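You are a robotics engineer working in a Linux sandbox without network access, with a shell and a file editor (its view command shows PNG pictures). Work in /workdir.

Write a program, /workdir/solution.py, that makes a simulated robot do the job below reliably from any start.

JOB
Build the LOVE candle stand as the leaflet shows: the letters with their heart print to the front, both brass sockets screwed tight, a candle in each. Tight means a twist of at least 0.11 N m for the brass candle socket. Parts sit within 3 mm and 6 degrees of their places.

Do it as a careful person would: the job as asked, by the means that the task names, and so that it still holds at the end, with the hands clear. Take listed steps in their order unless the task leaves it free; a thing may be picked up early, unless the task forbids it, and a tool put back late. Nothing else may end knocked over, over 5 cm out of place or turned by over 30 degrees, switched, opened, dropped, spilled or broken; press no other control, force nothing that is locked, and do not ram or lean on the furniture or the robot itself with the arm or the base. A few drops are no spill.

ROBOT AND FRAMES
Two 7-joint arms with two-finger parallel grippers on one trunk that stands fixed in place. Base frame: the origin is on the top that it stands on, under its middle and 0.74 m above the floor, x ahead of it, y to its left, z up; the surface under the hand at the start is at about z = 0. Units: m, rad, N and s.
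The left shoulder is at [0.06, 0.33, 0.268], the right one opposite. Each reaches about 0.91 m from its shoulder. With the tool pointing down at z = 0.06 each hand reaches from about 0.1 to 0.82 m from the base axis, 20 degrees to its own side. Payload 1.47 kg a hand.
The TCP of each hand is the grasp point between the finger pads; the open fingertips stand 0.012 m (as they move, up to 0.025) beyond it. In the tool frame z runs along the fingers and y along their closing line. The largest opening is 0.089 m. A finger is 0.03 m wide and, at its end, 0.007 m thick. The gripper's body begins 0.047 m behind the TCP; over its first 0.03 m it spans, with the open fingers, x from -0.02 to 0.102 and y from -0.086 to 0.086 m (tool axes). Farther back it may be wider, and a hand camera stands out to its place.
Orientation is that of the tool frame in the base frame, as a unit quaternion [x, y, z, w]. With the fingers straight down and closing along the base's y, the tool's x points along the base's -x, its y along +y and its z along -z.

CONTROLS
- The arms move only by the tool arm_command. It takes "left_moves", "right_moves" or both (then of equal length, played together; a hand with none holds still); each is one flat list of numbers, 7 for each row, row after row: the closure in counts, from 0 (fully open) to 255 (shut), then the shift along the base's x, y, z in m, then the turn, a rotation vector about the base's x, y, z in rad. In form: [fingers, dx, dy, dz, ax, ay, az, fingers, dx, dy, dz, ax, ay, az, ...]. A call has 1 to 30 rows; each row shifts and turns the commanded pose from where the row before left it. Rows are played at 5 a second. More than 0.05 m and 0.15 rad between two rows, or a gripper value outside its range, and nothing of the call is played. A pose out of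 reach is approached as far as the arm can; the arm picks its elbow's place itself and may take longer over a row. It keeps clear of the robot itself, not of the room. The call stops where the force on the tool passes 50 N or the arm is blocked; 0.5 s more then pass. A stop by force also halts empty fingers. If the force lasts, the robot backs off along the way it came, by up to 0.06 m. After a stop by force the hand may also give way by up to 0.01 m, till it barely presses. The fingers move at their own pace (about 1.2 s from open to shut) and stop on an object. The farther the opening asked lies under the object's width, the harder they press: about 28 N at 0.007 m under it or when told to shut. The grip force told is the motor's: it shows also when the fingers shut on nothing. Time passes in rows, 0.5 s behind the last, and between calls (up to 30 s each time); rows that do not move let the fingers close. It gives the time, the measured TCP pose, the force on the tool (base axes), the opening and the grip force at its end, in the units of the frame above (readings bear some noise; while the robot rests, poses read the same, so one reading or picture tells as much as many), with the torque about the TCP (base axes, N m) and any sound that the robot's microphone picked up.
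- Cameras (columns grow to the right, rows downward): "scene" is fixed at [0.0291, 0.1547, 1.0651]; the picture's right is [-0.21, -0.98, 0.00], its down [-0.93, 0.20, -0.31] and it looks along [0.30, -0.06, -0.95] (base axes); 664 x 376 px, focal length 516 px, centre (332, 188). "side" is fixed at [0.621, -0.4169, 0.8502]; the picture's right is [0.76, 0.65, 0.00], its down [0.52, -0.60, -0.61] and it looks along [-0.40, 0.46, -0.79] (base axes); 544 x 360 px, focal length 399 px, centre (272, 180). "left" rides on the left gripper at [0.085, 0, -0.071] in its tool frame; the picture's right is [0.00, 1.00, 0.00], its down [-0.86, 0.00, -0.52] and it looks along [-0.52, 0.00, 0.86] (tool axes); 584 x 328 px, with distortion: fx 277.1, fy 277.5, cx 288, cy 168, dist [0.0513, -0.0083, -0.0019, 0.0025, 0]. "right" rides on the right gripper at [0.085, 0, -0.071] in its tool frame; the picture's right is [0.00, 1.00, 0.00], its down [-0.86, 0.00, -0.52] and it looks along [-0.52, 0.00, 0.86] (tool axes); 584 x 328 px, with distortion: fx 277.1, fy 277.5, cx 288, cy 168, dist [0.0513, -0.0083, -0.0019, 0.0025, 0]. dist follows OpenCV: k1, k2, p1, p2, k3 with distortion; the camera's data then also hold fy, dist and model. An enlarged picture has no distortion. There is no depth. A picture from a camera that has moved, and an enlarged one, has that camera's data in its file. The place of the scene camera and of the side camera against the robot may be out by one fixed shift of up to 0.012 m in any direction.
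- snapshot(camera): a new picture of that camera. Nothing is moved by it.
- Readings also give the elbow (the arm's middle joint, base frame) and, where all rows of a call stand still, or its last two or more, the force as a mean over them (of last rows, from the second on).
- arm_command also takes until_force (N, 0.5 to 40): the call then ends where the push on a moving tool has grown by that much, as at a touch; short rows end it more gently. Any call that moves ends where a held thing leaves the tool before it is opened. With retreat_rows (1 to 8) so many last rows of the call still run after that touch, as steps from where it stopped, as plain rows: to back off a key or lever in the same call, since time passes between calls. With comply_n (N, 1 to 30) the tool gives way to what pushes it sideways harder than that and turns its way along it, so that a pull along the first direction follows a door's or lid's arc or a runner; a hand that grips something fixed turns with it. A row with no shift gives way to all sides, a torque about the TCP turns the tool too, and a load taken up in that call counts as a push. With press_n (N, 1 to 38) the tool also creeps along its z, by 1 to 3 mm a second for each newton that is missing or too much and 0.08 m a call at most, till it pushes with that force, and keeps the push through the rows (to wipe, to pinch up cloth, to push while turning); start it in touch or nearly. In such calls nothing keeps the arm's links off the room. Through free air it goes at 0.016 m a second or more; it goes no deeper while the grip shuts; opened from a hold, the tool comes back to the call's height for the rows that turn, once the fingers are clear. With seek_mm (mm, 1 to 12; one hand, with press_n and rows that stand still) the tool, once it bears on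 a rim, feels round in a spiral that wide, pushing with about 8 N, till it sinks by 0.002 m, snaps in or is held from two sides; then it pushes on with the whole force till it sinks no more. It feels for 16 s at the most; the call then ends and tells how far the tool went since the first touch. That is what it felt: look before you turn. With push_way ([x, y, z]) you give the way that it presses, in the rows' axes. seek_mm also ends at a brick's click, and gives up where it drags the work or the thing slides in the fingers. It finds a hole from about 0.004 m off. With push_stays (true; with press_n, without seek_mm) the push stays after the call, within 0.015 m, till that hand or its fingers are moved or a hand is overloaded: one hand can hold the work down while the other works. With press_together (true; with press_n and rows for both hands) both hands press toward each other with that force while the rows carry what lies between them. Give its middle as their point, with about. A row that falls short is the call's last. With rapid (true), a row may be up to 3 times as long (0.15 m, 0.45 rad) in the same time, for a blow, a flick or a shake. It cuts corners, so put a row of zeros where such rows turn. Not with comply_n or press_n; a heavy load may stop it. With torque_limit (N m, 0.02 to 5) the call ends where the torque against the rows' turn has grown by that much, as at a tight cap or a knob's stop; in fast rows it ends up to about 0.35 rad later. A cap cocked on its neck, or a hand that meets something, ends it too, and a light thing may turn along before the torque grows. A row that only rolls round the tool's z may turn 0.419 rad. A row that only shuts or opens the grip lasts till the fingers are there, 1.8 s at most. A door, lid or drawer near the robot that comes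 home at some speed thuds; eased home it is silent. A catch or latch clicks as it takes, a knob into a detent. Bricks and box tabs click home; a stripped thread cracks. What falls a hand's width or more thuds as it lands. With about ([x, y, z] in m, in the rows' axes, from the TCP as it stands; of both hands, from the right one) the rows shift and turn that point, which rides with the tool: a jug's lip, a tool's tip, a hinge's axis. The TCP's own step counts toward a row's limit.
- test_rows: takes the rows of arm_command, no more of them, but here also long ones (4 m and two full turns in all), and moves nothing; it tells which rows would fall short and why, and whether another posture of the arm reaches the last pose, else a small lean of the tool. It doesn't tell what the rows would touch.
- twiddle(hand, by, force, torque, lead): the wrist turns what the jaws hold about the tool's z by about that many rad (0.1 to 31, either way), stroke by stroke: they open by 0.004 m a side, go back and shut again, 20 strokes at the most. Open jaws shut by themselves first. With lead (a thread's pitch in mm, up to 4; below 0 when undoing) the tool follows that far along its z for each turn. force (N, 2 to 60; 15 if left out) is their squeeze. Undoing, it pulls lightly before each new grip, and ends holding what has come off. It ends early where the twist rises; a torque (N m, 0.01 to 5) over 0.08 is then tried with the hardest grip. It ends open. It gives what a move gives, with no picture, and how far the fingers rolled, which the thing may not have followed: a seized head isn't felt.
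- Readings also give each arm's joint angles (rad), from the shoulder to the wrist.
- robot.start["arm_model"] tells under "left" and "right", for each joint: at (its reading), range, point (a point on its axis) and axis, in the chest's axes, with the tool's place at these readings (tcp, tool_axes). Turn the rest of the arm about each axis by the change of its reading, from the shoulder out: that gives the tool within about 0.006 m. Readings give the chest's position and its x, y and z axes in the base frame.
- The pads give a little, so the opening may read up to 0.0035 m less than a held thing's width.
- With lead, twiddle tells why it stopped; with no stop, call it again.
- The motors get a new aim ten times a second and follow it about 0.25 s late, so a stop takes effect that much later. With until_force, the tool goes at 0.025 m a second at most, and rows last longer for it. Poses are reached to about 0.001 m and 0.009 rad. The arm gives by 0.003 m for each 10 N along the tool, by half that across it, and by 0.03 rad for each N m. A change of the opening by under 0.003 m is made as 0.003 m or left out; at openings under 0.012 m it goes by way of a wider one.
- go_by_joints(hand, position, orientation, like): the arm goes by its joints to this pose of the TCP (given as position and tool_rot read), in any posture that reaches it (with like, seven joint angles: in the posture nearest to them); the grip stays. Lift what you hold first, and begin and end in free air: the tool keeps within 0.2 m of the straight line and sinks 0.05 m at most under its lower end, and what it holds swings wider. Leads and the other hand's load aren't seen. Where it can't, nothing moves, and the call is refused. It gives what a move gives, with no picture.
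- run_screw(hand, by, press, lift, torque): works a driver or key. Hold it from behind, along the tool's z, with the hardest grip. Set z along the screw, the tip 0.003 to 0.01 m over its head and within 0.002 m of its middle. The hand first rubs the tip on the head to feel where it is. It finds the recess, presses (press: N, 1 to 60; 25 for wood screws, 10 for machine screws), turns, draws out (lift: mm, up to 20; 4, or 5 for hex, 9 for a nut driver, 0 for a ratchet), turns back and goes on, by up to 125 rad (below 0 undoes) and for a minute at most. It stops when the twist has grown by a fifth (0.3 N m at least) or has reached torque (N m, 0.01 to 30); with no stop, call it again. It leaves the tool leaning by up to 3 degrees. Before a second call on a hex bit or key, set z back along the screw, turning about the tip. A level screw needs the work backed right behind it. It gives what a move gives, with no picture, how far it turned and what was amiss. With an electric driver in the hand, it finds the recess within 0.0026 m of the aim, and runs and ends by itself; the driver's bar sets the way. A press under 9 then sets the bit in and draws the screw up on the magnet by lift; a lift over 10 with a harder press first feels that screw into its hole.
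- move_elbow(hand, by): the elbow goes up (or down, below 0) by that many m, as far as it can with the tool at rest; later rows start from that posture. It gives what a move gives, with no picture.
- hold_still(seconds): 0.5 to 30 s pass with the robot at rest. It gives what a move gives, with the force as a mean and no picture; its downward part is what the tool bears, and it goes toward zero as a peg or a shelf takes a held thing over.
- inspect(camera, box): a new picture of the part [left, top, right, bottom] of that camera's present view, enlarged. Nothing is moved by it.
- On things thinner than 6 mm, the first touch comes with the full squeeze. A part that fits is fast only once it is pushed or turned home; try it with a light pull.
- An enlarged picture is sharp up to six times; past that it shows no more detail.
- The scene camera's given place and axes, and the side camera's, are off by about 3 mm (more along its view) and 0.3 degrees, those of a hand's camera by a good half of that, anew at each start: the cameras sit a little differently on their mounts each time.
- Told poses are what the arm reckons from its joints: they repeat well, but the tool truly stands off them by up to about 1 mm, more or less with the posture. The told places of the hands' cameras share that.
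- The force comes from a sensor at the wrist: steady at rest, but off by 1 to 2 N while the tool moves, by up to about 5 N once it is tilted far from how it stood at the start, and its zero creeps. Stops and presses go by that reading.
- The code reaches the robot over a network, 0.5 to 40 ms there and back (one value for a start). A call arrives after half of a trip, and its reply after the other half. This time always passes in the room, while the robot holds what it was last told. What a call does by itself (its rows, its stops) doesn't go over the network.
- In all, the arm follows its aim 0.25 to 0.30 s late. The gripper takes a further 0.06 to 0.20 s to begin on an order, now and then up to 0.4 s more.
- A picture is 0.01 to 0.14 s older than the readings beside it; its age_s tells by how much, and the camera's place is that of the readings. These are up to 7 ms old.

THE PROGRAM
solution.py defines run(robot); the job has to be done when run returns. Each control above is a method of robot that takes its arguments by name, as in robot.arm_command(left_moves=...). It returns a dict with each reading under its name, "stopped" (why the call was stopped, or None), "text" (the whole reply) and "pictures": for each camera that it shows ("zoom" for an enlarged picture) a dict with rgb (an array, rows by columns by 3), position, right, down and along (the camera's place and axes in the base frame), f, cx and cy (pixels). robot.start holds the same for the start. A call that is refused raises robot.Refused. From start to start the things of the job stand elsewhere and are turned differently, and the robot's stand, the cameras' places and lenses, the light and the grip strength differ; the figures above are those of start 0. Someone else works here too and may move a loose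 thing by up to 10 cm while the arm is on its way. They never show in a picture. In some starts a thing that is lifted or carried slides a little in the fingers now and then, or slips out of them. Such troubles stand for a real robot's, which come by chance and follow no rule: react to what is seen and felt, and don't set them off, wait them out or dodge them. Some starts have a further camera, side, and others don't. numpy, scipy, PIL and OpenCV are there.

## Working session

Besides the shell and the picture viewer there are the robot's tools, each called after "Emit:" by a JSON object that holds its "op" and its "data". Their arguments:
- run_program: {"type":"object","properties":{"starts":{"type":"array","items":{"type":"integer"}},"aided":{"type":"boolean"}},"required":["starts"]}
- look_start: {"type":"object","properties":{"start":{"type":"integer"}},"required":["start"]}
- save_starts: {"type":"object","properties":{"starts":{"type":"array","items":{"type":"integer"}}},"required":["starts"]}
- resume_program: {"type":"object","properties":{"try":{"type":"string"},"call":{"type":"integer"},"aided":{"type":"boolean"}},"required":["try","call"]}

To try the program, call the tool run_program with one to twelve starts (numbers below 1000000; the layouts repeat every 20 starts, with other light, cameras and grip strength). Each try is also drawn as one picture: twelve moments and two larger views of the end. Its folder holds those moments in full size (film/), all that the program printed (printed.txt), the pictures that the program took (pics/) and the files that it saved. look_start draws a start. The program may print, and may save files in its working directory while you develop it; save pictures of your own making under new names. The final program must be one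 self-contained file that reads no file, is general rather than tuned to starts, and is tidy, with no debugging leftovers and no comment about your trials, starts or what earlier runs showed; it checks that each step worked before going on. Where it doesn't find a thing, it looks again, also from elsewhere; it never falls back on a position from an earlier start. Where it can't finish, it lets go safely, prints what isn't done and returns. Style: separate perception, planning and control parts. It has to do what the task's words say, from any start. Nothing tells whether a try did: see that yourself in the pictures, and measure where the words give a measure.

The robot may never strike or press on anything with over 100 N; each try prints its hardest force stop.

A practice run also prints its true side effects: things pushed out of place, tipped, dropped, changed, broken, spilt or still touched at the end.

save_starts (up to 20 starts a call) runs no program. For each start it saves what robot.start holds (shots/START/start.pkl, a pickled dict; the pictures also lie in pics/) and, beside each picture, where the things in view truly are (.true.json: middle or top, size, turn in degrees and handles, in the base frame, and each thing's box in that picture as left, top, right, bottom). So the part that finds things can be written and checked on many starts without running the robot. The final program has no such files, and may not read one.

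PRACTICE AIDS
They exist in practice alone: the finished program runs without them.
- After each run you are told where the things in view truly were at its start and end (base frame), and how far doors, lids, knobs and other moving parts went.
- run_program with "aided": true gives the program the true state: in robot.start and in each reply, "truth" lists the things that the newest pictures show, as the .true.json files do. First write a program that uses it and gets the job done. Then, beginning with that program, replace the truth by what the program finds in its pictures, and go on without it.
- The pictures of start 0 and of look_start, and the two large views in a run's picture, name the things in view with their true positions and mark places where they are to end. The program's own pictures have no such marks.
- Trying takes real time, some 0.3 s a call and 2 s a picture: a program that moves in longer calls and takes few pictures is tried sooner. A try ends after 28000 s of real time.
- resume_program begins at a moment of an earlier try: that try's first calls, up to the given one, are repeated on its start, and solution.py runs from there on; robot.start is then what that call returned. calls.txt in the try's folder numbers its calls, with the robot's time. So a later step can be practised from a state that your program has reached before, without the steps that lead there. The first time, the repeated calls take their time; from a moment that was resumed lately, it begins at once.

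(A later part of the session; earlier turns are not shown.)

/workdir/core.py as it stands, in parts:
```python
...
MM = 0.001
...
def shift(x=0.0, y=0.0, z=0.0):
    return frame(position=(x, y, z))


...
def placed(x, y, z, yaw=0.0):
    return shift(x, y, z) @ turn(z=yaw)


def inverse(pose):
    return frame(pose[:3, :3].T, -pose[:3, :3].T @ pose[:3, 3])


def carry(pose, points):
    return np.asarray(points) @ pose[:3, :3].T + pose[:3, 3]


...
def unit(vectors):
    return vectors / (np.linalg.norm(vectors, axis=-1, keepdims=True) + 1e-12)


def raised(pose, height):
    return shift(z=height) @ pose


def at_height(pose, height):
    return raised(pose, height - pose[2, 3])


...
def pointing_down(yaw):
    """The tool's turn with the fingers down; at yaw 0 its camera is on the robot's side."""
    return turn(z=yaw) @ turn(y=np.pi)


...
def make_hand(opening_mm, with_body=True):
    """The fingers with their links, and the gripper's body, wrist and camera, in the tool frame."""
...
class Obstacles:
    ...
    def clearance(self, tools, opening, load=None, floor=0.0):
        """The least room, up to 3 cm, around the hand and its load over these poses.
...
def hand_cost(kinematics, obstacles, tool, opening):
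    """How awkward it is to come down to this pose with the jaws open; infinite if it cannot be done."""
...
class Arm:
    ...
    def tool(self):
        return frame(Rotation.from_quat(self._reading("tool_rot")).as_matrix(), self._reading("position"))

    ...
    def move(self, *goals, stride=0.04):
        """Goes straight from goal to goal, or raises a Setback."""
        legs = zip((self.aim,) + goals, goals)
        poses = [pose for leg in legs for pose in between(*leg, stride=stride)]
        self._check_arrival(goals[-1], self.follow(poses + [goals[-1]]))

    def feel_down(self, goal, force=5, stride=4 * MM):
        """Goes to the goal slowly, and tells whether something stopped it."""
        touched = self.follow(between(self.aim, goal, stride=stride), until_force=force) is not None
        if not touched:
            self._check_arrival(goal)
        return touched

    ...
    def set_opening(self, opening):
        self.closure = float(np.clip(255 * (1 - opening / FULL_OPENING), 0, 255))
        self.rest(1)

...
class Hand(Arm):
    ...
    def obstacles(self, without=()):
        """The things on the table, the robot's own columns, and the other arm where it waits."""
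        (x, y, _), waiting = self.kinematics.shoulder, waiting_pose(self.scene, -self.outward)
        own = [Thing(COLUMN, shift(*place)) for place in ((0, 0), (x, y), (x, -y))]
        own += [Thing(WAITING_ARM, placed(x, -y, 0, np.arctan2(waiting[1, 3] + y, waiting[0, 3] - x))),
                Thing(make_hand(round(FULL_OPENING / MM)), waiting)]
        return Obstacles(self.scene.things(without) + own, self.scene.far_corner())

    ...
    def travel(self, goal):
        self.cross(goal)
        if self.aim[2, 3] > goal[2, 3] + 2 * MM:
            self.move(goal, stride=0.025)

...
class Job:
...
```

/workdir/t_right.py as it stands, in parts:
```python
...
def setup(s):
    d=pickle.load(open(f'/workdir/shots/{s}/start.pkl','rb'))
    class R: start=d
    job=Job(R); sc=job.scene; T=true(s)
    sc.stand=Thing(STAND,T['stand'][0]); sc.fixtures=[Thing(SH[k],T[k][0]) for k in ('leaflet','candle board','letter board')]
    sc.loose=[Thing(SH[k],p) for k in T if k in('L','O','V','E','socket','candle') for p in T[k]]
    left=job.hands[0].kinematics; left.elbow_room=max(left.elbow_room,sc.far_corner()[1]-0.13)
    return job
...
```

```bash
cd /workdir && awk '/slipped/{f=1} f' runs/021_start129/log.txt | grep -v "go_by_joints\|search#.*board\|search#.*leaflet\|search#.*stand" | cut -c1-210 | head -90; grep -B8 -m1 slipped runs/021_start129/log.txt | cut -c1-200
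```

```text
!! SETBACK in lift the socket has slipped out of the fingers
Setback: the socket has slipped out of the fingers.
 withdraw t100 l tool(419.9 409.1 300.0 h-180) w88.8 ey0.34 j4 2.20  
 withdraw t102 r tool(286.8 -270.1 199.9 h-152) w0.0 ey-0.25 j4 2.79  
   fit#18 stand s1.00 (261.8 9.5 27.0 y-81.5 t0.0) d [-0.1  0.   0. ] [0. 0. 0.]
   fit#19 socket s0.07 (239.4 157.7 27.1 y-81.5 t0.4) d [ 0.2 -0.2  0.1] [ 0.3  0.3 -0. ]
   fit#20 socket s0.04 (239.6 157.8 29.0 y-81.5 t0.1) d [ 0. -0.  0.] [0.  0.1 0. ]
   fit#21 socket s0.04 (239.4 157.9 31.4 y-81.5 t0.2) d [-0.  -0.2  0.2] [ 0.2 -0.1 -0. ]
== review_seats t128 
   search#22 socket 0s s0.82(283.7 -266.4 15.0 y-15.1 t0.0) s0.82(283.7 -266.4 15.0 y17.9 t0.0) s0.81(271.3 -359.2 15.0 y1.0 t0.0)
   search#23 candle 1s s0.88(365.0 -375.0 3.0 y0.3 t0.0) s0.85(380.0 -286.1 3.0 y-6.0 t0.0) s0.63(365.0 -375.1 15.0 y3.7 t0.0)
== examine t134 
   search#24 L 2s s0.71(240.5 360.7 15.0 y-86.3 t0.0) s0.45(338.4 266.6 15.0 y-149.7 t0.0) s0.35(240.7 261.1 15.0 y-89.3 t0.0)
   search#25 O 2s s0.73(240.1 259.6 15.0 y89.2 t0.0) s0.73(240.1 259.6 15.0 y-90.8 t0.0) s0.48(240.0 358.6 15.0 y92.9 t0.0)
   search#26 V 2s s0.94(349.9 360.4 15.0 y90.3 t0.0) s0.94(349.9 360.4 15.0 y-89.7 t0.0) s0.41(351.0 362.1 26.0 y-85.7 t0.0)
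   search#27 E 2s s0.93(239.7 360.6 15.0 y-88.9 t0.0) s0.61(239.8 360.6 15.0 y90.9 t0.0) s0.42(247.0 361.3 26.0 y-88.3 t0.0)
   fit#28 L s0.36 (338.4 266.6 15.0 y-149.0 t0.0) d [-0. -0.  0.] [0.  0.  0.8]
   search#29 L 2s s0.86(350.0 260.7 15.0 y-90.7 t0.0) s0.86(350.0 260.7 15.0 y-90.8 t0.0) s0.63(350.5 289.7 15.0 y88.8 t0.0)
== examine t153 
== survey t153 
   fit#30 socket s0.88 (283.7 -266.0 15.0 y-150.1 t0.0) d [0.  0.3 0. ] [0. 0. 0.]
   fit#31 socket s1.00 (283.9 -266.5 15.0 y-150.1 t0.0) d [ 0.2 -0.5  0. ] [0. 0. 0.]
 feel_down t177 r tool(283.9 -266.9 47.3 h-150) w50.0 ey-0.27 j4 3.05  False
   fit#32 socket s0.98 (283.9 -266.5 15.0 y-150.1 t0.0) d [ 0. -0.  0.] [0. 0. 0.]
    true in hand e socket [-0.   0.  14.8] est [-0.2 -0.7 15.9] {'size': [0.03, 0.03, 0.034], 'tilt': 0}
   fit#33 socket s0.98 (284.0 -266.9 15.5 y-150.1 t0.2) d [ 0.1  0.5 -0.6] [-0.2  0.1  0. ]
 take t182 r tool(284.0 -267.0 47.8 h-150) w28.8 ey-0.27 j4 3.05 load(284.0 -266.9 15.5 y-150.1 t0.2) 
 lift t183 r tool(284.1 -266.7 73.2 h-150) w28.8 ey-0.27 j4 3.02 load(283.8 -266.6 40.9 y-150.1 t0.4) 
    true in hand e socket [-0.4 -0.  15.1] est [-1.2  0.1 15.5] {'size': [0.03, 0.03, 0.034], 'tilt': 0}
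   fit#34 socket s0.99 (241.5 159.1 73.7 y-5.2 t0.3) d [ 0.2 -0.  -0.1] [ 0.1  0.2 -0. ]
    true in hand e socket [-0.4 -0.  15.1] est [-1.   0.1 15.4] {'size': [0.03, 0.03, 0.034], 'tilt': 0}
   fit#35 stand s1.00 (261.9 9.4 27.0 y-81.5 t0.0) d [ 0.1 -0.1  0. ] [ 0.   0.  -0.1]
 feel_down t192 r tool(239.5 158.2 72.1 h-5) w28.8 ey-0.22 j4 2.00 load(240.7 158.2 39.7 y-5.2 t0.3) False
 carry_to t192 r tool(239.5 158.2 72.1 h-5) w28.8 ey-0.22 j4 2.00 load(240.7 158.2 39.7 y-5.2 t0.3) 
    true in hand e socket [-0.4 -0.1 15.1] est [-0.8  0.3 15.4] {'size': [0.03, 0.03, 0.034], 'tilt': 0}
   fit#36 socket s0.98 (240.4 158.5 39.7 y-5.3 t0.3) d [ 0.1 -0.  -0. ] [-0.  0. -0.]
   fit#37 stand s0.93 (261.7 9.2 27.0 y-81.5 t0.0) d [-0.2 -0.2  0. ] [0. 0. 0.]
 feel_down t198 r tool(239.2 157.2 63.2 h-5) w28.8 ey-0.22 j4 2.00 load(240.1 157.4 30.8 y-5.3 t0.2) True
 lower t198 r tool(239.2 157.2 63.2 h-5) w28.8 ey-0.22 j4 2.00 load(240.1 157.4 30.8 y-5.3 t0.2) 0.0038008354646474098
 put_in t198 r tool(239.2 157.2 63.2 h-5) w28.8 ey-0.22 j4 2.00 load(240.1 157.4 30.8 y-5.3 t0.2) 
 steady_twist t200 r tool(239.2 157.2 63.2 h-5) w28.8 ey-0.22 j4 2.00 load(240.1 157.4 30.8 y-5.3 t0.2) 0.0033333333333333335
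   fit#38 socket s0.96 (240.9 157.7 30.6 y0.0 t0.0) d [1.1 0.3 0.1] [0. 0. 0.]
   fit#39 stand s0.98 (262.3 9.3 27.0 y-81.8 t0.0) d [-0.   0.1  0. ] [ 0.   0.  -0.2]
 steady_twist t212 r tool(240.9 157.5 62.5 h-5) w29.2 ey-0.22 j4 2.00 load(240.9 157.7 30.6 y-0.0 t0.0) 0.01
   fit#40 socket s0.93 (240.0 157.5 30.5 y0.0 t0.0) d [-1.  -0.  -0.9] [0. 0. 0.]
   fit#41 stand s0.94 (262.0 9.1 27.0 y-81.7 t0.0) d [0.4 0.  0. ] [0.  0.  0.1]
 steady_twist t230 r tool(240.2 156.9 63.1 h-5) w29.2 ey-0.22 j4 2.00 load(240.0 157.5 30.5 y-0.0 t0.0) 0.01
   fit#42 socket s0.97 (240.3 157.4 29.3 y0.0 t0.0) d [ 0.5  0.9 -0.6] [0. 0. 0.]
   fit#43 stand s0.88 (261.7 9.0 27.0 y-81.8 t0.0) d [0. 0. 0.] [ 0.   0.  -0.1]
 steady_twist t245 r tool(240.1 157.3 61.6 h-5) w29.6 ey-0.21 j4 2.00 load(240.3 157.4 29.3 y-0.0 t0.0) 0.006666666666666667
   fit#44 socket s0.91 (240.1 157.4 28.6 y0.0 t0.0) d [ 0.1 -0.  -0.3] [0. 0. 0.]
   fit#45 stand s0.81 (261.4 8.9 27.0 y-81.9 t0.0) d [0. 0. 0.] [ 0.   0.  -0.1]
 steady_twist t263 r tool(239.6 157.1 61.5 h-5) w29.6 ey-0.22 j4 2.01 load(240.1 157.4 28.6 y0.0 t0.0) 0.016666666666666666
   fit#46 socket s0.94 (240.4 157.3 28.0 y0.0 t0.0) d [ 0.4  0.3 -0.3] [0. 0. 0.]
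   fit#47 stand s0.82 (261.6 8.8 27.0 y-81.8 t0.0) d [-0.1  0.   0. ] [0. 0. 0.]
 steady_twist t275 r tool(240.9 156.7 60.0 h-5) w29.6 ey-0.21 j4 2.00 load(240.4 157.3 28.0 y-0.0 t0.0) -0.006666666666666667
   fit#48 socket s0.96 (240.2 157.5 27.5 y0.0 t0.0) d [0.9 0.4 0. ] [0. 0. 0.]
   fit#49 stand s0.93 (261.5 9.1 27.0 y-81.8 t0.0) d [-0.1  0.   0. ] [0.  0.  0.1]
 steady_twist t287 r tool(240.2 157.5 59.6 h-5) w29.6 ey-0.21 j4 2.00 load(240.2 157.6 27.5 y-0.0 t0.0) 0.0
 steady_twist t294 r tool(240.0 157.5 59.2 h175) w29.6 ey-0.19 j4 2.04 load(240.0 157.5 27.1 y-179.7 t0.1) 0.15
 steady_twist t296 r tool(240.0 157.5 59.2 h174) w29.6 ey-0.19 j4 2.04 load(240.0 157.5 27.1 y178.6 t0.1) 0.1466666666666667
 steady_twist t299 r tool(240.0 157.5 59.2 h172) w29.6 ey-0.19 j4 2.04 load(240.0 157.5 27.1 y176.6 t0.1) 0.15666666666666665
 steady_twist t302 r tool(240.0 157.5 59.2 h169) w29.6 ey-0.19 j4 2.04 load(240.0 157.5 27.1 y174.5 t0.1) 0.17
 let_go t305 r tool(239.4 157.5 101.4 h169) w45.6 ey-0.20 j4 2.01  
   fit#50 socket s0.94 (240.4 157.5 27.0 y0.0 t0.0) d [ 0.5  0.  -0. ] [0. 0. 0.]
   fit#51 stand s1.00 (262.4 9.2 27.0 y-81.6 t0.0) d [-0.  0.  0.] [0.  0.  0.2]
 screw t305 r tool(239.4 157.5 101.4 h169) w45.6 ey-0.20 j4 2.01  
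== fill t305 socket by the L
   fit#52 socket s0.83 (271.4 -359.4 15.0 y136.0 t0.0) d [ 0.1 -0.1  0. ] [0. 0. 0.]
   fit#53 socket s0.83 (271.4 -359.4 15.0 y136.0 t0.0) d [ 0.2 -0.3  0. ] [0. 0. 0.]
   fit#54 socket s0.00 (271.4 -359.4 15.0 y136.0 t0.0) d [0. 0. 0.] [0. 0. 0.]
   fit#55 socket s0.02 (259.0 -378.0 15.0 y136.0 t0.0) d [-0.7 -0.8  0. ] [0. 0. 0.]
!! SETBACK in take the socket is not where it was
Setback: the socket is not where it was.
 withdraw t317 l tool(420.0 409.7 299.8 h-180) w88.8 ey0.34 j4 2.20  
 withdraw t319 r tool(270.8 -359.8 200.2 h136) w49.6 ey-0.16 j4 2.83  
   fit#60 stand s1.00 (262.0 9.6 27.0 y-81.6 t0.0) d [ 0.2 -0.   0. ] [0. 0. 0.]
   fit#61 socket s0.82 (240.5 158.0 26.9 y-81.6 t0.3) d [ 0.1  0.3 -0.1] [ 0.2 -0.1  0. ]
   fit#62 socket s0.84 (240.8 157.7 28.1 y-81.6 t0.3) d [ 0.4  0.5 -0.9] [-0.3  0.1  0. ]
   fit#63 socket s0.48 (240.3 158.0 31.2 y-81.6 t0.2) d [ 0.   0.1 -0. ] [-0.1 -0.2 -0. ]
   fit#64 socket s0.06 (283.8 -138.6 27.0 y-81.6 t0.3) d [-0.1  0.1 -0. ] [-0.1 -0.3  0. ]
   fit#65 socket s0.03 (283.8 -138.8 29.0 y-81.6 t0.1) d [-0.  0. -0.] [-0.1 -0.1 -0. ]
   fit#66 socket s0.05 (283.6 -138.9 31.4 y-81.6 t0.3) d [ 0.1 -0.2  0.2] [ 0.2  0.2 -0. ]
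== review_seats t347 
   search#67 socket 0s s0.91(333.3 -332.8 15.0 y10.5 t0.0) s0.91(333.3 -332.8 15.0 y3.7 t0.0) s0.90(333.3 -332.8 15.0 y9.1 t0.0)
   search#68 candle 1s s0.86(365.3 -375.0 3.0 y-4.4 t0.0) s0.84(380.2 -286.4 3.0 y-3.7 t0.0) s0.65(380.2 -286.4 15.0 y14.8 t0.0)
== examine t354 
   search#69 L 2s s0.74(240.3 360.8 15.0 y-86.8 t0.0) s0.52(337.2 268.9 15.0 y-153.4 t0.0) s0.38(240.4 261.3 15.0 y-90.0 t0.0)
   search#70 O 2s s0.87(239.9 259.9 15.0 y-90.9 t0.0) s0.86(239.9 259.9 15.0 y89.1 t0.0) s0.48(239.9 358.8 15.0 y92.5 t0.0)
   search#71 V 2s s0.94(349.8 360.7 15.0 y-89.8 t0.0) s0.94(349.8 360.7 15.0 y90.2 t0.0) s0.45(351.5 361.8 26.0 y-85.4 t0.0)
   fit#10 socket s0.93 (286.2 -270.5 15.0 y-151.6 t0.0) d [-0.1  0.1  0. ] [0. 0. 0.]
   fit#11 socket s0.92 (286.3 -270.7 15.0 y-151.6 t0.0) d [ 0.1 -0.2  0. ] [0. 0. 0.]
 feel_down t96 r tool(286.7 -270.7 47.8 h-152) w50.0 ey-0.27 j4 3.04  False
   fit#12 socket s0.89 (286.5 -270.7 15.0 y-151.6 t0.0) d [0.2 0.  0. ] [0. 0. 0.]
    true in hand e socket [-0.6 -0.1 15.7] est [-0.  -0.1 15.8] {'size': [0.03, 0.03, 0.034], 'tilt': 0}
   fit#13 socket s0.96 (286.5 -270.8 14.9 y-151.6 t0.2) d [0.  0.  0.1] [-0. -0.  0.]
 take t97 r tool(286.6 -270.8 47.7 h-152) w29.6 ey-0.27 j4 3.04 load(286.5 -270.8 14.9 y-151.6 t0.2) 
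    | stopped in row 6 (right hand): the held thing left the tool; the commanded pose is now the measured one
!! SETBACK in lift the socket has slipped out of the fingers
```

```bash
cd /workdir && grep -B100 -m1 "does not go in" runs/021_start123/log.txt | awk '/== fill/{s=""} {s=s"\n"$0} END{print s}' | cut -c1-170 | head -100
```

```text
== fill t490 letter L
 go_by_joints t500 l tool(420.1 426.5 299.6 h-180) w28.4 ey0.29 j4 2.19  True
!! swing none -1.0 [ 0.42 -0.37  0.3 ] [-0.08 -0.4  -0.03  2.22 -0.01  1.31 -0.11] -> [0.27 0.3  0.06] [ 0.58  0.81  0.69  1.78 -0.3   0.35 -0.63]
   fit#76 O s0.92 (268.0 298.0 15.0 y-70.4 t0.0) d [-0.   0.2  0. ] [0.  0.  0.9]
   fit#77 O s0.88 (267.9 297.7 15.0 y-70.4 t0.0) d [-0.1 -0.3  0. ] [0.  0.  0.1]
 feel_down t516 r tool(267.6 297.3 60.9 h-70) w32.1 ey-0.16 j4 1.78  False
   fit#78 O s0.84 (267.8 297.7 15.0 y-70.3 t0.0) d [-0.1  0.   0. ] [0. 0. 0.]
   fit#79 O s0.85 (267.8 297.7 15.0 y-70.3 t0.0) d [ 0.1 -0.4  0. ] [ 0.   0.  -0.1]
    true in hand letter o [-6.7  0.  14.3] est [-7.1  0.9 13.8] {'size': [0.051, 0.012, 0.083], 'tilt': 1}
   fit#80 O s0.72 (267.0 297.3 14.8 y-70.3 t0.2) d [ 0.  -1.3 -0. ] [-0.2  0.  -0.1]
 take t521 r tool(267.3 297.1 60.8 h-70) w11.9 ey-0.16 j4 1.78 load(267.0 297.3 14.8 y-70.3 t0.2) 
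 lift t523 r tool(267.7 297.7 86.4 h-70) w11.9 ey-0.16 j4 1.78 load(267.4 297.9 40.4 y-70.3 t0.2) 
    true in hand letter o [-6.2  0.2 14.3] est [-7.3 -0.3 13.7] {'size': [0.051, 0.012, 0.083], 'tilt': 1}
   fit#81 O s0.85 (268.6 55.8 152.5 y-79.7 t0.3) d [-0.  -0.1  0. ] [ 0. -0.  0.]
    true in hand letter o [-6.2  0.2 14.3] est [-7.3 -0.3 13.7] {'size': [0.051, 0.012, 0.083], 'tilt': 1}
   fit#82 stand s1.00 (267.5 27.4 27.0 y-79.5 t0.1) d [1.  1.5 0. ] [-0.  -0.   0.4]
 feel_down t531 r tool(270.3 57.1 90.0 h-80) w11.9 ey-0.28 j4 2.55 load(270.0 57.0 44.0 y-79.6 t0.2) False
 carry_to t531 r tool(270.3 57.1 90.0 h-80) w11.9 ey-0.28 j4 2.55 load(270.0 57.0 44.0 y-79.6 t0.2) 
    true in hand letter o [-6.8 -0.1 14.5] est [-7.3 -0.4 14.1] {'size': [0.051, 0.012, 0.083], 'tilt': 1}
   fit#83 O s0.88 (269.9 57.1 43.6 y-79.7 t0.2) d [-0. -0.  0.] [-0.  0.  0.]
   fit#84 stand s0.50 (267.6 27.5 27.0 y-79.4 t0.1) d [ 0.1  0.  -0. ] [-0.  0.  0.]
   fit#85 stand s0.80 (267.0 31.7 27.0 y-79.2 t0.1) d [ 0. -0. -0.] [ 0.  0. -0.]
 feel_down t535 r tool(270.1 61.6 84.3 h-79) w11.9 ey-0.28 j4 2.54 load(269.6 61.6 37.9 y-79.2 t0.2) True
 lower t535 r tool(270.1 61.6 84.3 h-79) w11.9 ey-0.28 j4 2.54 load(269.6 61.6 37.9 y-79.2 t0.2) 0.010975917596331135
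 feel_down t543 r tool(282.9 63.7 84.3 h-79) w11.9 ey-0.27 j4 2.51 load(282.2 64.1 37.9 y-79.2 t0.3) True
 lower t543 r tool(282.9 63.7 84.3 h-79) w11.9 ey-0.27 j4 2.51 load(282.2 64.1 37.9 y-79.2 t0.3) 0.010980147383349088
 gauge t544 r tool(282.4 63.8 90.7 h-79) w11.9 ey-0.28 j4 2.52 load(281.8 64.2 44.4 y-79.1 t0.3) 
    true in hand letter o [-6.5 -0.1 14.4] est [-7.4 -0.5 13.6] {'size': [0.051, 0.012, 0.083], 'tilt': 1}
   fit#86 O s0.84 (281.7 63.9 44.7 y-79.1 t0.3) d [-0.   0.1  0. ] [0.1 0.  0. ]
   fit#87 stand s0.80 (266.8 31.7 27.0 y-79.2 t0.1) d [-0.2 -0.   0. ] [ 0. -0. -0.]
   fit#88 stand s0.73 (266.4 33.3 27.0 y-79.4 t0.1) d [0. 0. 0.] [ 0.  0. -0.]
 feel_down t550 r tool(269.5 61.2 84.4 h-79) w11.9 ey-0.28 j4 2.54 load(268.8 61.2 38.4 y-79.2 t0.3) True
 lower t550 r tool(269.5 61.2 84.4 h-79) w11.9 ey-0.28 j4 2.54 load(268.8 61.2 38.4 y-79.2 t0.3) 0.01146125428099751
    true in hand letter o [-6.2 -0.1 14.2] est [-7.4 -0.3 13.8] {'size': [0.051, 0.012, 0.083], 'tilt': 1}
   fit#89 O s0.88 (268.8 61.8 53.2 y-79.2 t0.2) d [-0. -0.  0.] [ 0. -0.  0.]
   fit#90 stand s0.83 (267.0 31.7 27.0 y-79.3 t0.1) d [0.2 0.  0. ] [-0. -0. -0.]
   fit#91 stand s0.83 (267.9 27.1 27.0 y-79.2 t0.1) d [-0. -0.  0.] [-0.  0. -0.]
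 feel_down t557 r tool(269.9 62.6 84.2 h-79) w11.9 ey-0.28 j4 2.54 load(269.4 62.4 38.0 y-79.2 t0.3) True
 lower t557 r tool(269.9 62.6 84.2 h-79) w11.9 ey-0.28 j4 2.54 load(269.4 62.4 38.0 y-79.2 t0.3) 0.011048344178627715
    true in hand letter o [-6.2  0.6 13.9] est [-7.4 -0.5 13.9] {'size': [0.051, 0.012, 0.083], 'tilt': 1}
   fit#92 O s0.84 (269.1 62.6 53.0 y-79.2 t0.4) d [-0.  0.  0.] [0. 0. 0.]
   fit#93 stand s0.83 (266.8 31.7 27.0 y-79.2 t0.1) d [-0.2 -0.   0. ] [0. 0. 0.]
   fit#94 stand s0.77 (267.2 29.7 27.0 y-79.3 t0.1) d [0. 0. 0.] [ 0. -0.  0.]
 feel_down t565 r tool(270.4 60.6 84.1 h-80) w11.9 ey-0.28 j4 2.54 load(269.8 60.4 37.9 y-79.7 t0.4) True
 lower t565 r tool(270.4 60.6 84.1 h-80) w11.9 ey-0.28 j4 2.54 load(269.8 60.4 37.9 y-79.7 t0.4) 0.010911188863831887
 feel_down t574 r tool(283.3 64.2 84.2 h-79) w11.9 ey-0.28 j4 2.51 load(282.6 64.3 38.0 y-79.2 t0.2) True
 lower t574 r tool(283.3 64.2 84.2 h-79) w11.9 ey-0.28 j4 2.51 load(282.6 64.3 38.0 y-79.2 t0.2) 0.011012569106370194
 gauge t575 r tool(283.0 64.3 89.6 h-79) w11.9 ey-0.28 j4 2.51 load(282.3 64.4 43.4 y-79.2 t0.2) 
    true in hand letter o [-6.9  0.2 14. ] est [-7.3 -0.6 13.5] {'size': [0.051, 0.012, 0.083], 'tilt': 1}
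   fit#95 O s0.84 (282.3 64.3 43.7 y-79.2 t0.3) d [-0.  0.  0.] [-0. -0.  0.]
   fit#96 stand s0.80 (266.8 31.7 27.0 y-79.3 t0.1) d [-0. -0.  0.] [-0.  0. -0.]
   fit#97 stand s0.77 (266.8 31.3 27.0 y-79.3 t0.1) d [0. 0. 0.] [0. 0. 0.]
 feel_down t581 r tool(269.7 63.0 83.9 h-80) w11.9 ey-0.28 j4 2.54 load(269.4 62.9 38.0 y-79.7 t0.3) True
 lower t581 r tool(269.7 63.0 83.9 h-80) w11.9 ey-0.28 j4 2.54 load(269.4 62.9 38.0 y-79.7 t0.3) 0.011035667513189216
    true in hand letter o [-6.6 -0.1 13.3] est [-7.4 -0.9 13.6] {'size': [0.051, 0.012, 0.083], 'tilt': 1}
   fit#98 O s0.83 (269.5 63.3 53.0 y-79.7 t0.4) d [-0. -0.  0.] [ 0.1 -0.   0. ]
   fit#99 stand s0.80 (266.7 31.7 27.0 y-79.3 t0.1) d [-0.1 -0.   0. ] [ 0. -0.  0.]
   fit#100 stand s0.77 (266.9 30.2 27.0 y-79.3 t0.1) d [ 0. -0.  0.] [-0.  0. -0.]
 feel_down t587 r tool(270.2 59.9 84.0 h-79) w11.9 ey-0.28 j4 2.54 load(269.2 59.8 38.1 y-79.2 t0.2) True
 lower t587 r tool(270.2 59.9 84.0 h-79) w11.9 ey-0.28 j4 2.54 load(269.2 59.8 38.1 y-79.2 t0.2) 0.011091798696427738
    true in hand letter o [-6.8  0.4 14.2] est [-7.3 -0.5 13.6] {'size': [0.051, 0.012, 0.083], 'tilt': 1}
   fit#101 O s0.78 (269.0 60.1 52.8 y-79.3 t0.4) d [-0. -0.  0.] [0. 0. 0.]
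   fit#102 stand s0.83 (266.8 31.7 27.0 y-79.3 t0.1) d [0.1 0.  0. ] [-0. -0. -0.]
   fit#103 stand s0.83 (266.8 31.7 27.0 y-79.3 t0.1) d [0. 0. 0.] [ 0. -0.  0.]
 feel_down t594 r tool(270.9 61.8 83.9 h-79) w11.9 ey-0.28 j4 2.54 load(270.0 61.9 38.0 y-79.2 t0.5) True
 lower t594 r tool(270.9 61.8 83.9 h-79) w11.9 ey-0.28 j4 2.54 load(270.0 61.9 38.0 y-79.2 t0.5) 0.011049333987371252
 feel_down t603 r tool(282.4 64.4 83.9 h-80) w11.9 ey-0.28 j4 2.52 load(282.1 64.3 38.0 y-79.8 t0.3) True
 lower t603 r tool(282.4 64.4 83.9 h-80) w11.9 ey-0.28 j4 2.52 load(282.1 64.3 38.0 y-79.8 t0.3) 0.011041975072847817
 gauge t604 r tool(282.3 64.3 90.3 h-80) w11.9 ey-0.28 j4 2.52 load(282.0 64.2 44.4 y-79.8 t0.3) 
    true in hand letter o [-6.6 -0.3 13.8] est [-7.4 -0.6 13.9] {'size': [0.051, 0.012, 0.083], 'tilt': 0}
   fit#104 O s0.76 (281.9 64.2 44.0 y-79.8 t0.3) d [-0. -0.  0.] [ 0. -0.  0.]
   fit#105 stand s0.80 (266.7 31.7 27.0 y-79.3 t0.1) d [-0.1 -0.   0. ] [0. 0. 0.]
   fit#106 stand s0.80 (266.6 32.0 27.0 y-79.3 t0.1) d [0. 0. 0.] [ 0. -0.  0.]
 feel_down t607 r tool(269.8 61.6 83.9 h-79) w11.9 ey-0.28 j4 2.54 load(268.8 61.7 37.7 y-79.3 t0.4) True
 lower t607 r tool(269.8 61.6 83.9 h-79) w11.9 ey-0.28 j4 2.54 load(268.8 61.7 37.7 y-79.3 t0.4) 0.010682248749239658
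    true in hand letter o [-7.2 -0.6 13.8] est [-7.3 -1.  13.8] {'size': [0.051, 0.012, 0.083], 'tilt': 1}
   fit#107 O s0.75 (268.4 61.8 52.5 y-79.3 t0.4) d [-0. -0.  0.] [-0.  0.  0.]
   fit#108 stand s0.83 (266.6 31.7 27.0 y-79.3 t0.1) d [-0.1 -0.   0. ] [ 0.  0. -0.]
   fit#109 stand s0.83 (267.4 27.4 27.0 y-79.3 t0.1) d [0. 0. 0.] [-0.  0. -0.]
 feel_down t614 r tool(269.8 63.8 83.8 h-79) w11.9 ey-0.28 j4 2.54 load(269.0 63.7 37.7 y-79.2 t0.3) True
 lower t614 r tool(269.8 63.8 83.8 h-79) w11.9 ey-0.28 j4 2.54 load(269.0 63.7 37.7 y-79.2 t0.3) 0.010696232712516487
    true in hand letter o [-6.2 -0.2 13.6] est [-7.1 -0.5 13.9] {'size': [0.051, 0.012, 0.083], 'tilt': 0}
   fit#110 O s0.80 (268.9 64.2 52.8 y-79.4 t0.3) d [-0. -0.  0.] [ 0.  -0.   0.1]
   fit#111 stand s0.80 (266.8 31.7 27.0 y-79.3 t0.1) d [0.2 0.  0. ] [ 0.   0.  -0.1]
   fit#112 stand s0.77 (266.9 31.0 27.0 y-79.4 t0.1) d [0.1 0.  0. ] [0. 0. 0.]
 feel_down t620 r tool(270.6 59.1 83.9 h-79) w11.9 ey-0.28 j4 2.55 load(270.2 59.3 37.8 y-79.4 t0.3) True
 lower t620 r tool(270.6 59.1 83.9 h-79) w11.9 ey-0.28 j4 2.55 load(270.2 59.3 37.8 y-79.4 t0.3) 0.010854188548083423
 feel_down t629 r tool(282.6 63.4 83.8 h-79) w11.9 ey-0.28 j4 2.51 load(281.7 63.8 37.7 y-79.3 t0.4) True
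 lower t629 r tool(282.6 63.4 83.8 h-79) w11.9 ey-0.28 j4 2.51 load(281.7 63.8 37.7 y-79.3 t0.4) 0.01076300292646808
 gauge t630 r tool(282.3 63.7 89.7 h-79) w11.9 ey-0.28 j4 2.52 load(281.4 64.1 43.9 y-79.3 t0.4) 
!! SETBACK in put_in the letter O does not go in
```

```bash
cd /workdir && python show.py 021_start123 82 84 85 91; awk '/not where it was/{f=1} f' runs/021_start129/log.txt | grep -v "go_by_joints\|search#\|review\|examine" | cut -c1-210 | sed -n 12,32p
```

```text
   fit#73 L s0.47 (337.0 269.3 15.0 y-154.7 t0.0) d [-0.2  0.4  0. ] [ 0.   0.  -1.3]
== survey t372 
   fit#75 socket s0.81 (333.3 -332.8 15.0 y175.5 t0.0) d [0. 0. 0.] [0. 0. 0.]
   fit#76 socket s0.81 (333.3 -332.8 15.0 y175.5 t0.0) d [ 0.4 -0.1  0. ] [0. 0. 0.]
   fit#77 socket s0.97 (333.3 -332.7 15.0 y175.5 t0.0) d [-0.1  0.   0. ] [0. 0. 0.]
 feel_down t389 r tool(333.9 -332.9 56.6 h176) w49.6 ey-0.34 j4 2.93  True
!! SETBACK in take the fingers met something beside the socket
Setback: the fingers met something beside the socket.
 withdraw t389 l tool(419.3 408.8 299.7 h180) w88.8 ey0.34 j4 2.21  
 withdraw t391 r tool(333.6 -332.7 199.8 h176) w49.6 ey-0.35 j4 2.71  
   fit#82 stand s1.00 (261.8 9.7 27.0 y-81.7 t0.0) d [0.  0.2 0. ] [0. 0. 0.]
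   fit#83 socket s0.89 (240.4 158.1 27.3 y-81.7 t0.4) d [0.1 0.3 0.3] [ 0.4 -0.1  0. ]
   fit#84 socket s0.89 (240.7 157.8 28.2 y-81.7 t0.1) d [ 0.4  0.6 -0.8] [ 0.1  0.  -0. ]
   fit#85 socket s0.45 (240.1 158.1 31.4 y-81.7 t0.2) d [0.  0.1 0.2] [-0.  -0.2 -0. ]
   fit#86 socket s0.06 (283.7 -138.6 26.9 y-81.7 t0.3) d [-0.1  0.1 -0.1] [-0.3 -0.1 -0. ]
   fit#87 socket s0.03 (283.7 -138.9 29.1 y-81.7 t0.4) d [0.2 0.1 0.1] [-0.1  0.4 -0. ]
   fit#88 socket s0.08 (283.2 -138.7 31.5 y-81.7 t0.5) d [-0.  -0.4  0.3] [ 0.4  0.1 -0. ]
   fit#95 L s0.38 (338.8 266.2 15.0 y-147.6 t0.0) d [-0.  -0.1  0. ] [0.  0.  0.5]
== survey t442 
   fit#97 socket s0.81 (333.0 -332.5 15.0 y172.1 t0.0) d [-0.2  0.2  0. ] [0. 0. 0.]
   fit#98 socket s0.81 (333.0 -332.5 15.0 y172.1 t0.0) d [0.4 0.1 0. ] [0. 0. 0.]
```

View /workdir/tmp/a.png

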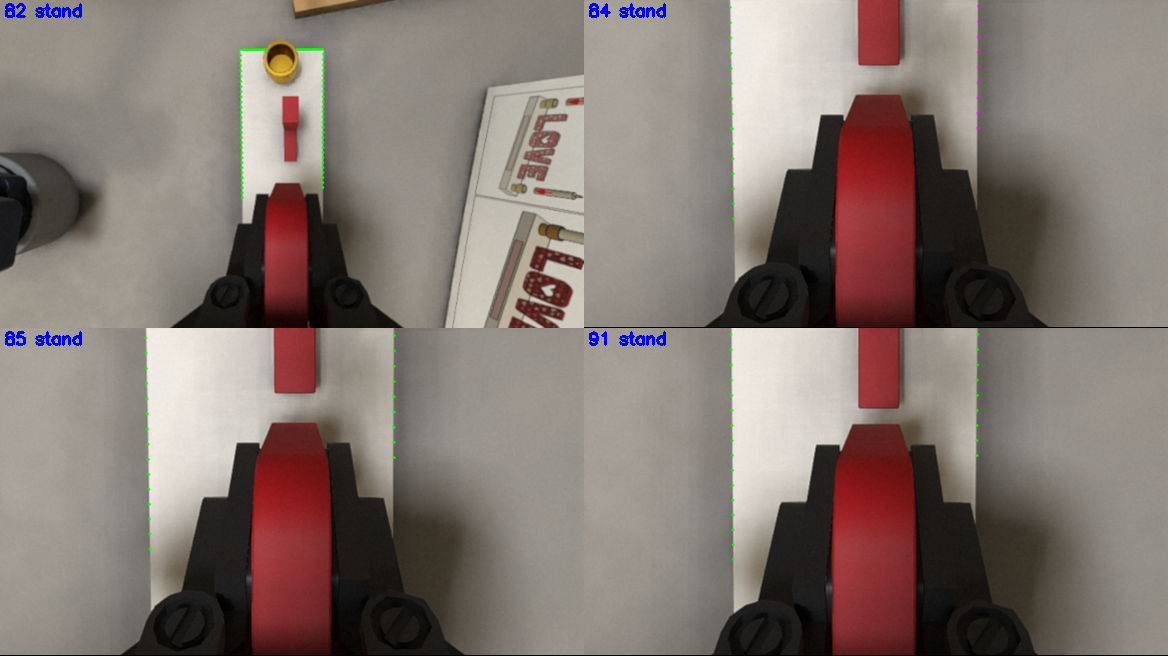

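```bash
cd /workdir && ls runs/021_start129/film; python - <<'EOF'
from t_right import *
job=setup(9); sc=job.scene; h=job.hands[1]
sc.loose=[p for p in sc.loose if p.shape is not SOCKET]; sc.filled=[SEATS[0]]
ob=h.obstacles(); 
for hd in range(0,360,15):
    T=placed(0.3333,-0.3328,0.015,np.radians(hd))@SOCKET_GRASP.tool
    way=[raised(T,z) for z in (0,0.02,0.045,0.07)]
    print(hd,'%.1f %.1f'%(ob.clearance(way,0.0498)*1e3,ob.clearance(way,0.0498,floor=0.04)*1e3),'%.1f'%hand_cost(h.kinematics,ob,T,0.0498),end=' | ')
EOF
python show.py 021_start129 75 76 77 97
```

```text
00_0s.png
01_23s.png
02_54s.png
03_88s.png
04_114s.png
05_151s.png
06_210s.png
07_263s.png
08_327s.png
09_399s.png
10_506s.png
11_608s.pngTraceback (most recent call last):
  File "<stdin>", line 2, in <module>
  File "/workdir/t_right.py", line 7, in setup
    job=Job(R); sc=job.scene; T=true(s)
  File "/workdir/core.py", line 1720, in __init__
    self.surveyor, self.refused = Surveyor(robot, self.hands, self.scene), robot.Refused
                                                                           ^^^^^^^^^^^^^
AttributeError: type object 'R' has no attribute 'Refused'
```

View /workdir/tmp/a.png

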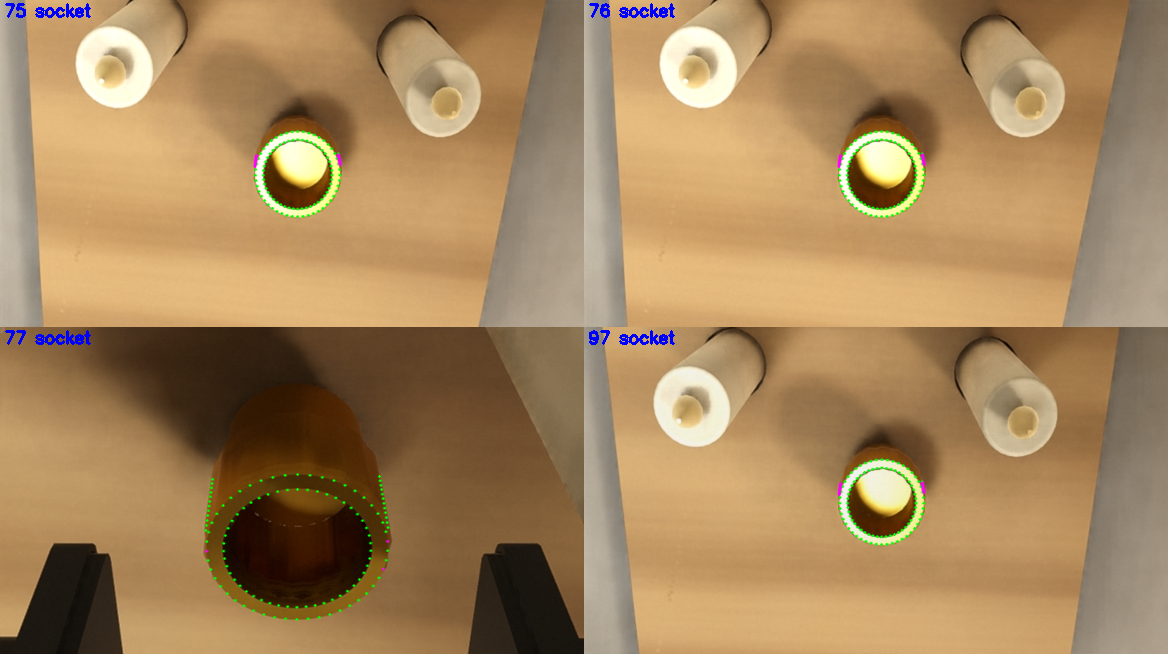

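```bash
cd /workdir && sed -i 's/class R: start=d/class R: start=d; Refused=KeyError/' t_right.py && cat > solution.py <<'EOF'
import sys; sys.path.insert(0,'/workdir')
from core import *
np.set_printoptions(precision=2,suppress=True,linewidth=200)
def run(robot):
    job=Job(robot); L,R=job.hands
    def candles():
        t=robot.snapshot(camera='scene')['truth']+robot.snapshot(camera='right')['truth']
        c=sorted({tuple(x['middle']) for x in t if 'taper' in x['name']},key=lambda p:p[1]); return np.array(c[0]),np.array(c[-1])
    a,b=candles(); u=unit(a-b); R.set_opening(0.0498); o=''
    R.travel(shift(a[0],a[1],0.2)@pointing_down(np.arctan2(u[1],u[0])))
    hand=make_hand(50)
    for y in (0,0.02,0.03,0.04,0.05,0.065,0.08):
        o+=f'y{y*1e3:2.0f}:'
        for x in (0.12,0.10,0.085,0.07,0.055,0.045,0.035,-0.035,-0.045):
            r=np.hypot(x,y); p=a[:2]+r*u[:2]
            h=np.arctan2(-u[1],-u[0])-np.pi+np.arctan2(y,x)
            T=shift(*p,0.15)@pointing_down(h); loc=carry(inverse(T),a)
            R.move(T)
            R.move(at_height(T,0.085))
            t=R.feel_down(at_height(T,0.035),force=2.5,stride=3*MM)
            o+=f' ({loc[0]*1e3:.0f},{loc[1]*1e3:.0f}) '+(f'{122-R.tool[2,3]*1e3:.0f}' if t else '--')
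            R.move(at_height(R.aim,0.15))
        a2,_=candles(); o+=f' moved {np.linalg.norm(a2-a)*1e3:.0f}\n'; a=a2
    print(o)
EOF
```

```text
(no output)
```

Emit:
{"op": "run_program", "data": {"starts": [5], "aided": true}}

```text
start 5: the program crashed; ended at 0 s after 2 calls; force stops 0; side effects: none; picture: runs/022_start5/film.png
truly, at the start (base frame, m): letter stand middle [0.307, 0.039, 0.017], turned -73.0 degrees; block letter l middle [0.397, 0.298, 0.045], turned -108.0 degrees; block letter o middle [0.292, 0.332, 0.045], turned -108.0 degrees; block letter v middle [0.428, 0.393, 0.045], turned -108.0 degrees; block letter e middle [0.323, 0.427, 0.045], turned -108.0 degrees; battery taper candle middle [0.439, -0.231, 0.063], turned -97.0 degrees; battery taper candle middle [0.428, -0.321, 0.063], turned -97.0 degrees; brass candle socket middle [0.353, -0.208, 0.032], turned 136.0 degrees; brass candle socket middle [0.333, -0.309, 0.032], turned -97.0 degrees; leaflet middle [0.625, 0.11, 0.133], turned -90.0 degrees; candle board middle [0.384, -0.27, 0.008], turned -97.0 degrees; letter board middle [0.36, 0.363, 0.008], turned -108.0 degrees
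truly, at the end (base frame, m): letter stand middle [0.307, 0.039, 0.017], turned -73.0 degrees; block letter l middle [0.397, 0.298, 0.045], turned -108.0 degrees; block letter o middle [0.292, 0.332, 0.045], turned -108.0 degrees; block letter v middle [0.428, 0.393, 0.045], turned -108.0 degrees; block letter e middle [0.323, 0.427, 0.045], turned -108.0 degrees; battery taper candle middle [0.439, -0.231, 0.063], turned -97.0 degrees; battery taper candle middle [0.428, -0.321, 0.063], turned -97.0 degrees; brass candle socket middle [0.353, -0.208, 0.032], turned 136.0 degrees; brass candle socket middle [0.333, -0.309, 0.032], turned -97.0 degrees; leaflet middle [0.625, 0.11, 0.133], turned -90.0 degrees; candle board middle [0.384, -0.27, 0.008], turned -97.0 degrees; letter board middle [0.36, 0.363, 0.008], turned -108.0 degrees
Traceback (most recent call last):
  File "solution.py", line 9, in run
    a,b=candles(); u=unit(a-b); R.set_opening(0.0498); o=''
        ~~~~~~~^^
  File "solution.py", line 8, in candles
    c=sorted({tuple(x['middle']) for x in t if 'taper' in x['name']},key=lambda p:p[1]); return np.array(c[0]),np.array(c[-1])
                    ~^^^^^^^^^^
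KeyError: 'middle'
```

```bash
cd /workdir && ls && wc -l src/*.py && cat solution.py && cat shim.py && cat build.sh
```

```text
__pycache__
build.sh
core.py
data.py
dev.py
edit.py
f1.py
geo.py
m1.py
m2.py
m3.py
m4.py
m5.py
mont.py
pics
runs
s1.py
shim.py
shots
show.py
slides.py
solution.py
src
src_w2
src_w3
src_w4
start0
t_2.py
t_cam.py
t_cam2.py
t_ik.py
t_lean.py
t_near.py
t_plan.py
t_right.py
t_self.py
t_why.py
tmp
tracer.py
v1.py
  110 src/a_geometry.py
  281 src/b_shapes.py
  179 src/c_vision.py
  223 src/d_finder.py
  328 src/e_planning.py
  151 src/g_control.py
  276 src/h_skills.py
  161 src/i_survey.py
  121 src/j_job.py
 1830 total
import sys; sys.path.insert(0,'/workdir')
from core import *
np.set_printoptions(precision=2,suppress=True,linewidth=200)
def run(robot):
    job=Job(robot); L,R=job.hands
    def candles():
        t=robot.snapshot(camera='scene')['truth']+robot.snapshot(camera='right')['truth']
        c=sorted({tuple(x['middle']) for x in t if 'taper' in x['name']},key=lambda p:p[1]); return np.array(c[0]),np.array(c[-1])
    a,b=candles(); u=unit(a-b); R.set_opening(0.0498); o=''
    R.travel(shift(a[0],a[1],0.2)@pointing_down(np.arctan2(u[1],u[0])))
    hand=make_hand(50)
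    for y in (0,0.02,0.03,0.04,0.05,0.065,0.08):
        o+=f'y{y*1e3:2.0f}:'
        for x in (0.12,0.10,0.085,0.07,0.055,0.045,0.035,-0.035,-0.045):
            r=np.hypot(x,y); p=a[:2]+r*u[:2]
            h=np.arctan2(-u[1],-u[0])-np.pi+np.arctan2(y,x)
            T=shift(*p,0.15)@pointing_down(h); loc=carry(inverse(T),a)
            R.move(T)
            R.move(at_height(T,0.085))
            t=R.feel_down(at_height(T,0.035),force=2.5,stride=3*MM)
            o+=f' ({loc[0]*1e3:.0f},{loc[1]*1e3:.0f}) '+(f'{122-R.tool[2,3]*1e3:.0f}' if t else '--')
            R.move(at_height(R.aim,0.15))
        a2,_=candles(); o+=f' moved {np.linalg.norm(a2-a)*1e3:.0f}\n'; a=a2
    print(o)
import sys; sys.path.insert(0,'/workdir')
import contextlib, tracer
def run(robot):
    with open('log.txt','w') as f, contextlib.redirect_stdout(f): tracer.run(robot)
    L=open('log.txt').read().split('\n')
    print('\n'.join([l[:160] for l in L if l.startswith(('!!','Not','Done'))][:12]+[l[:160] for l in L[-4:]]))
cd /workdir; cat src/*.py > core.py
```

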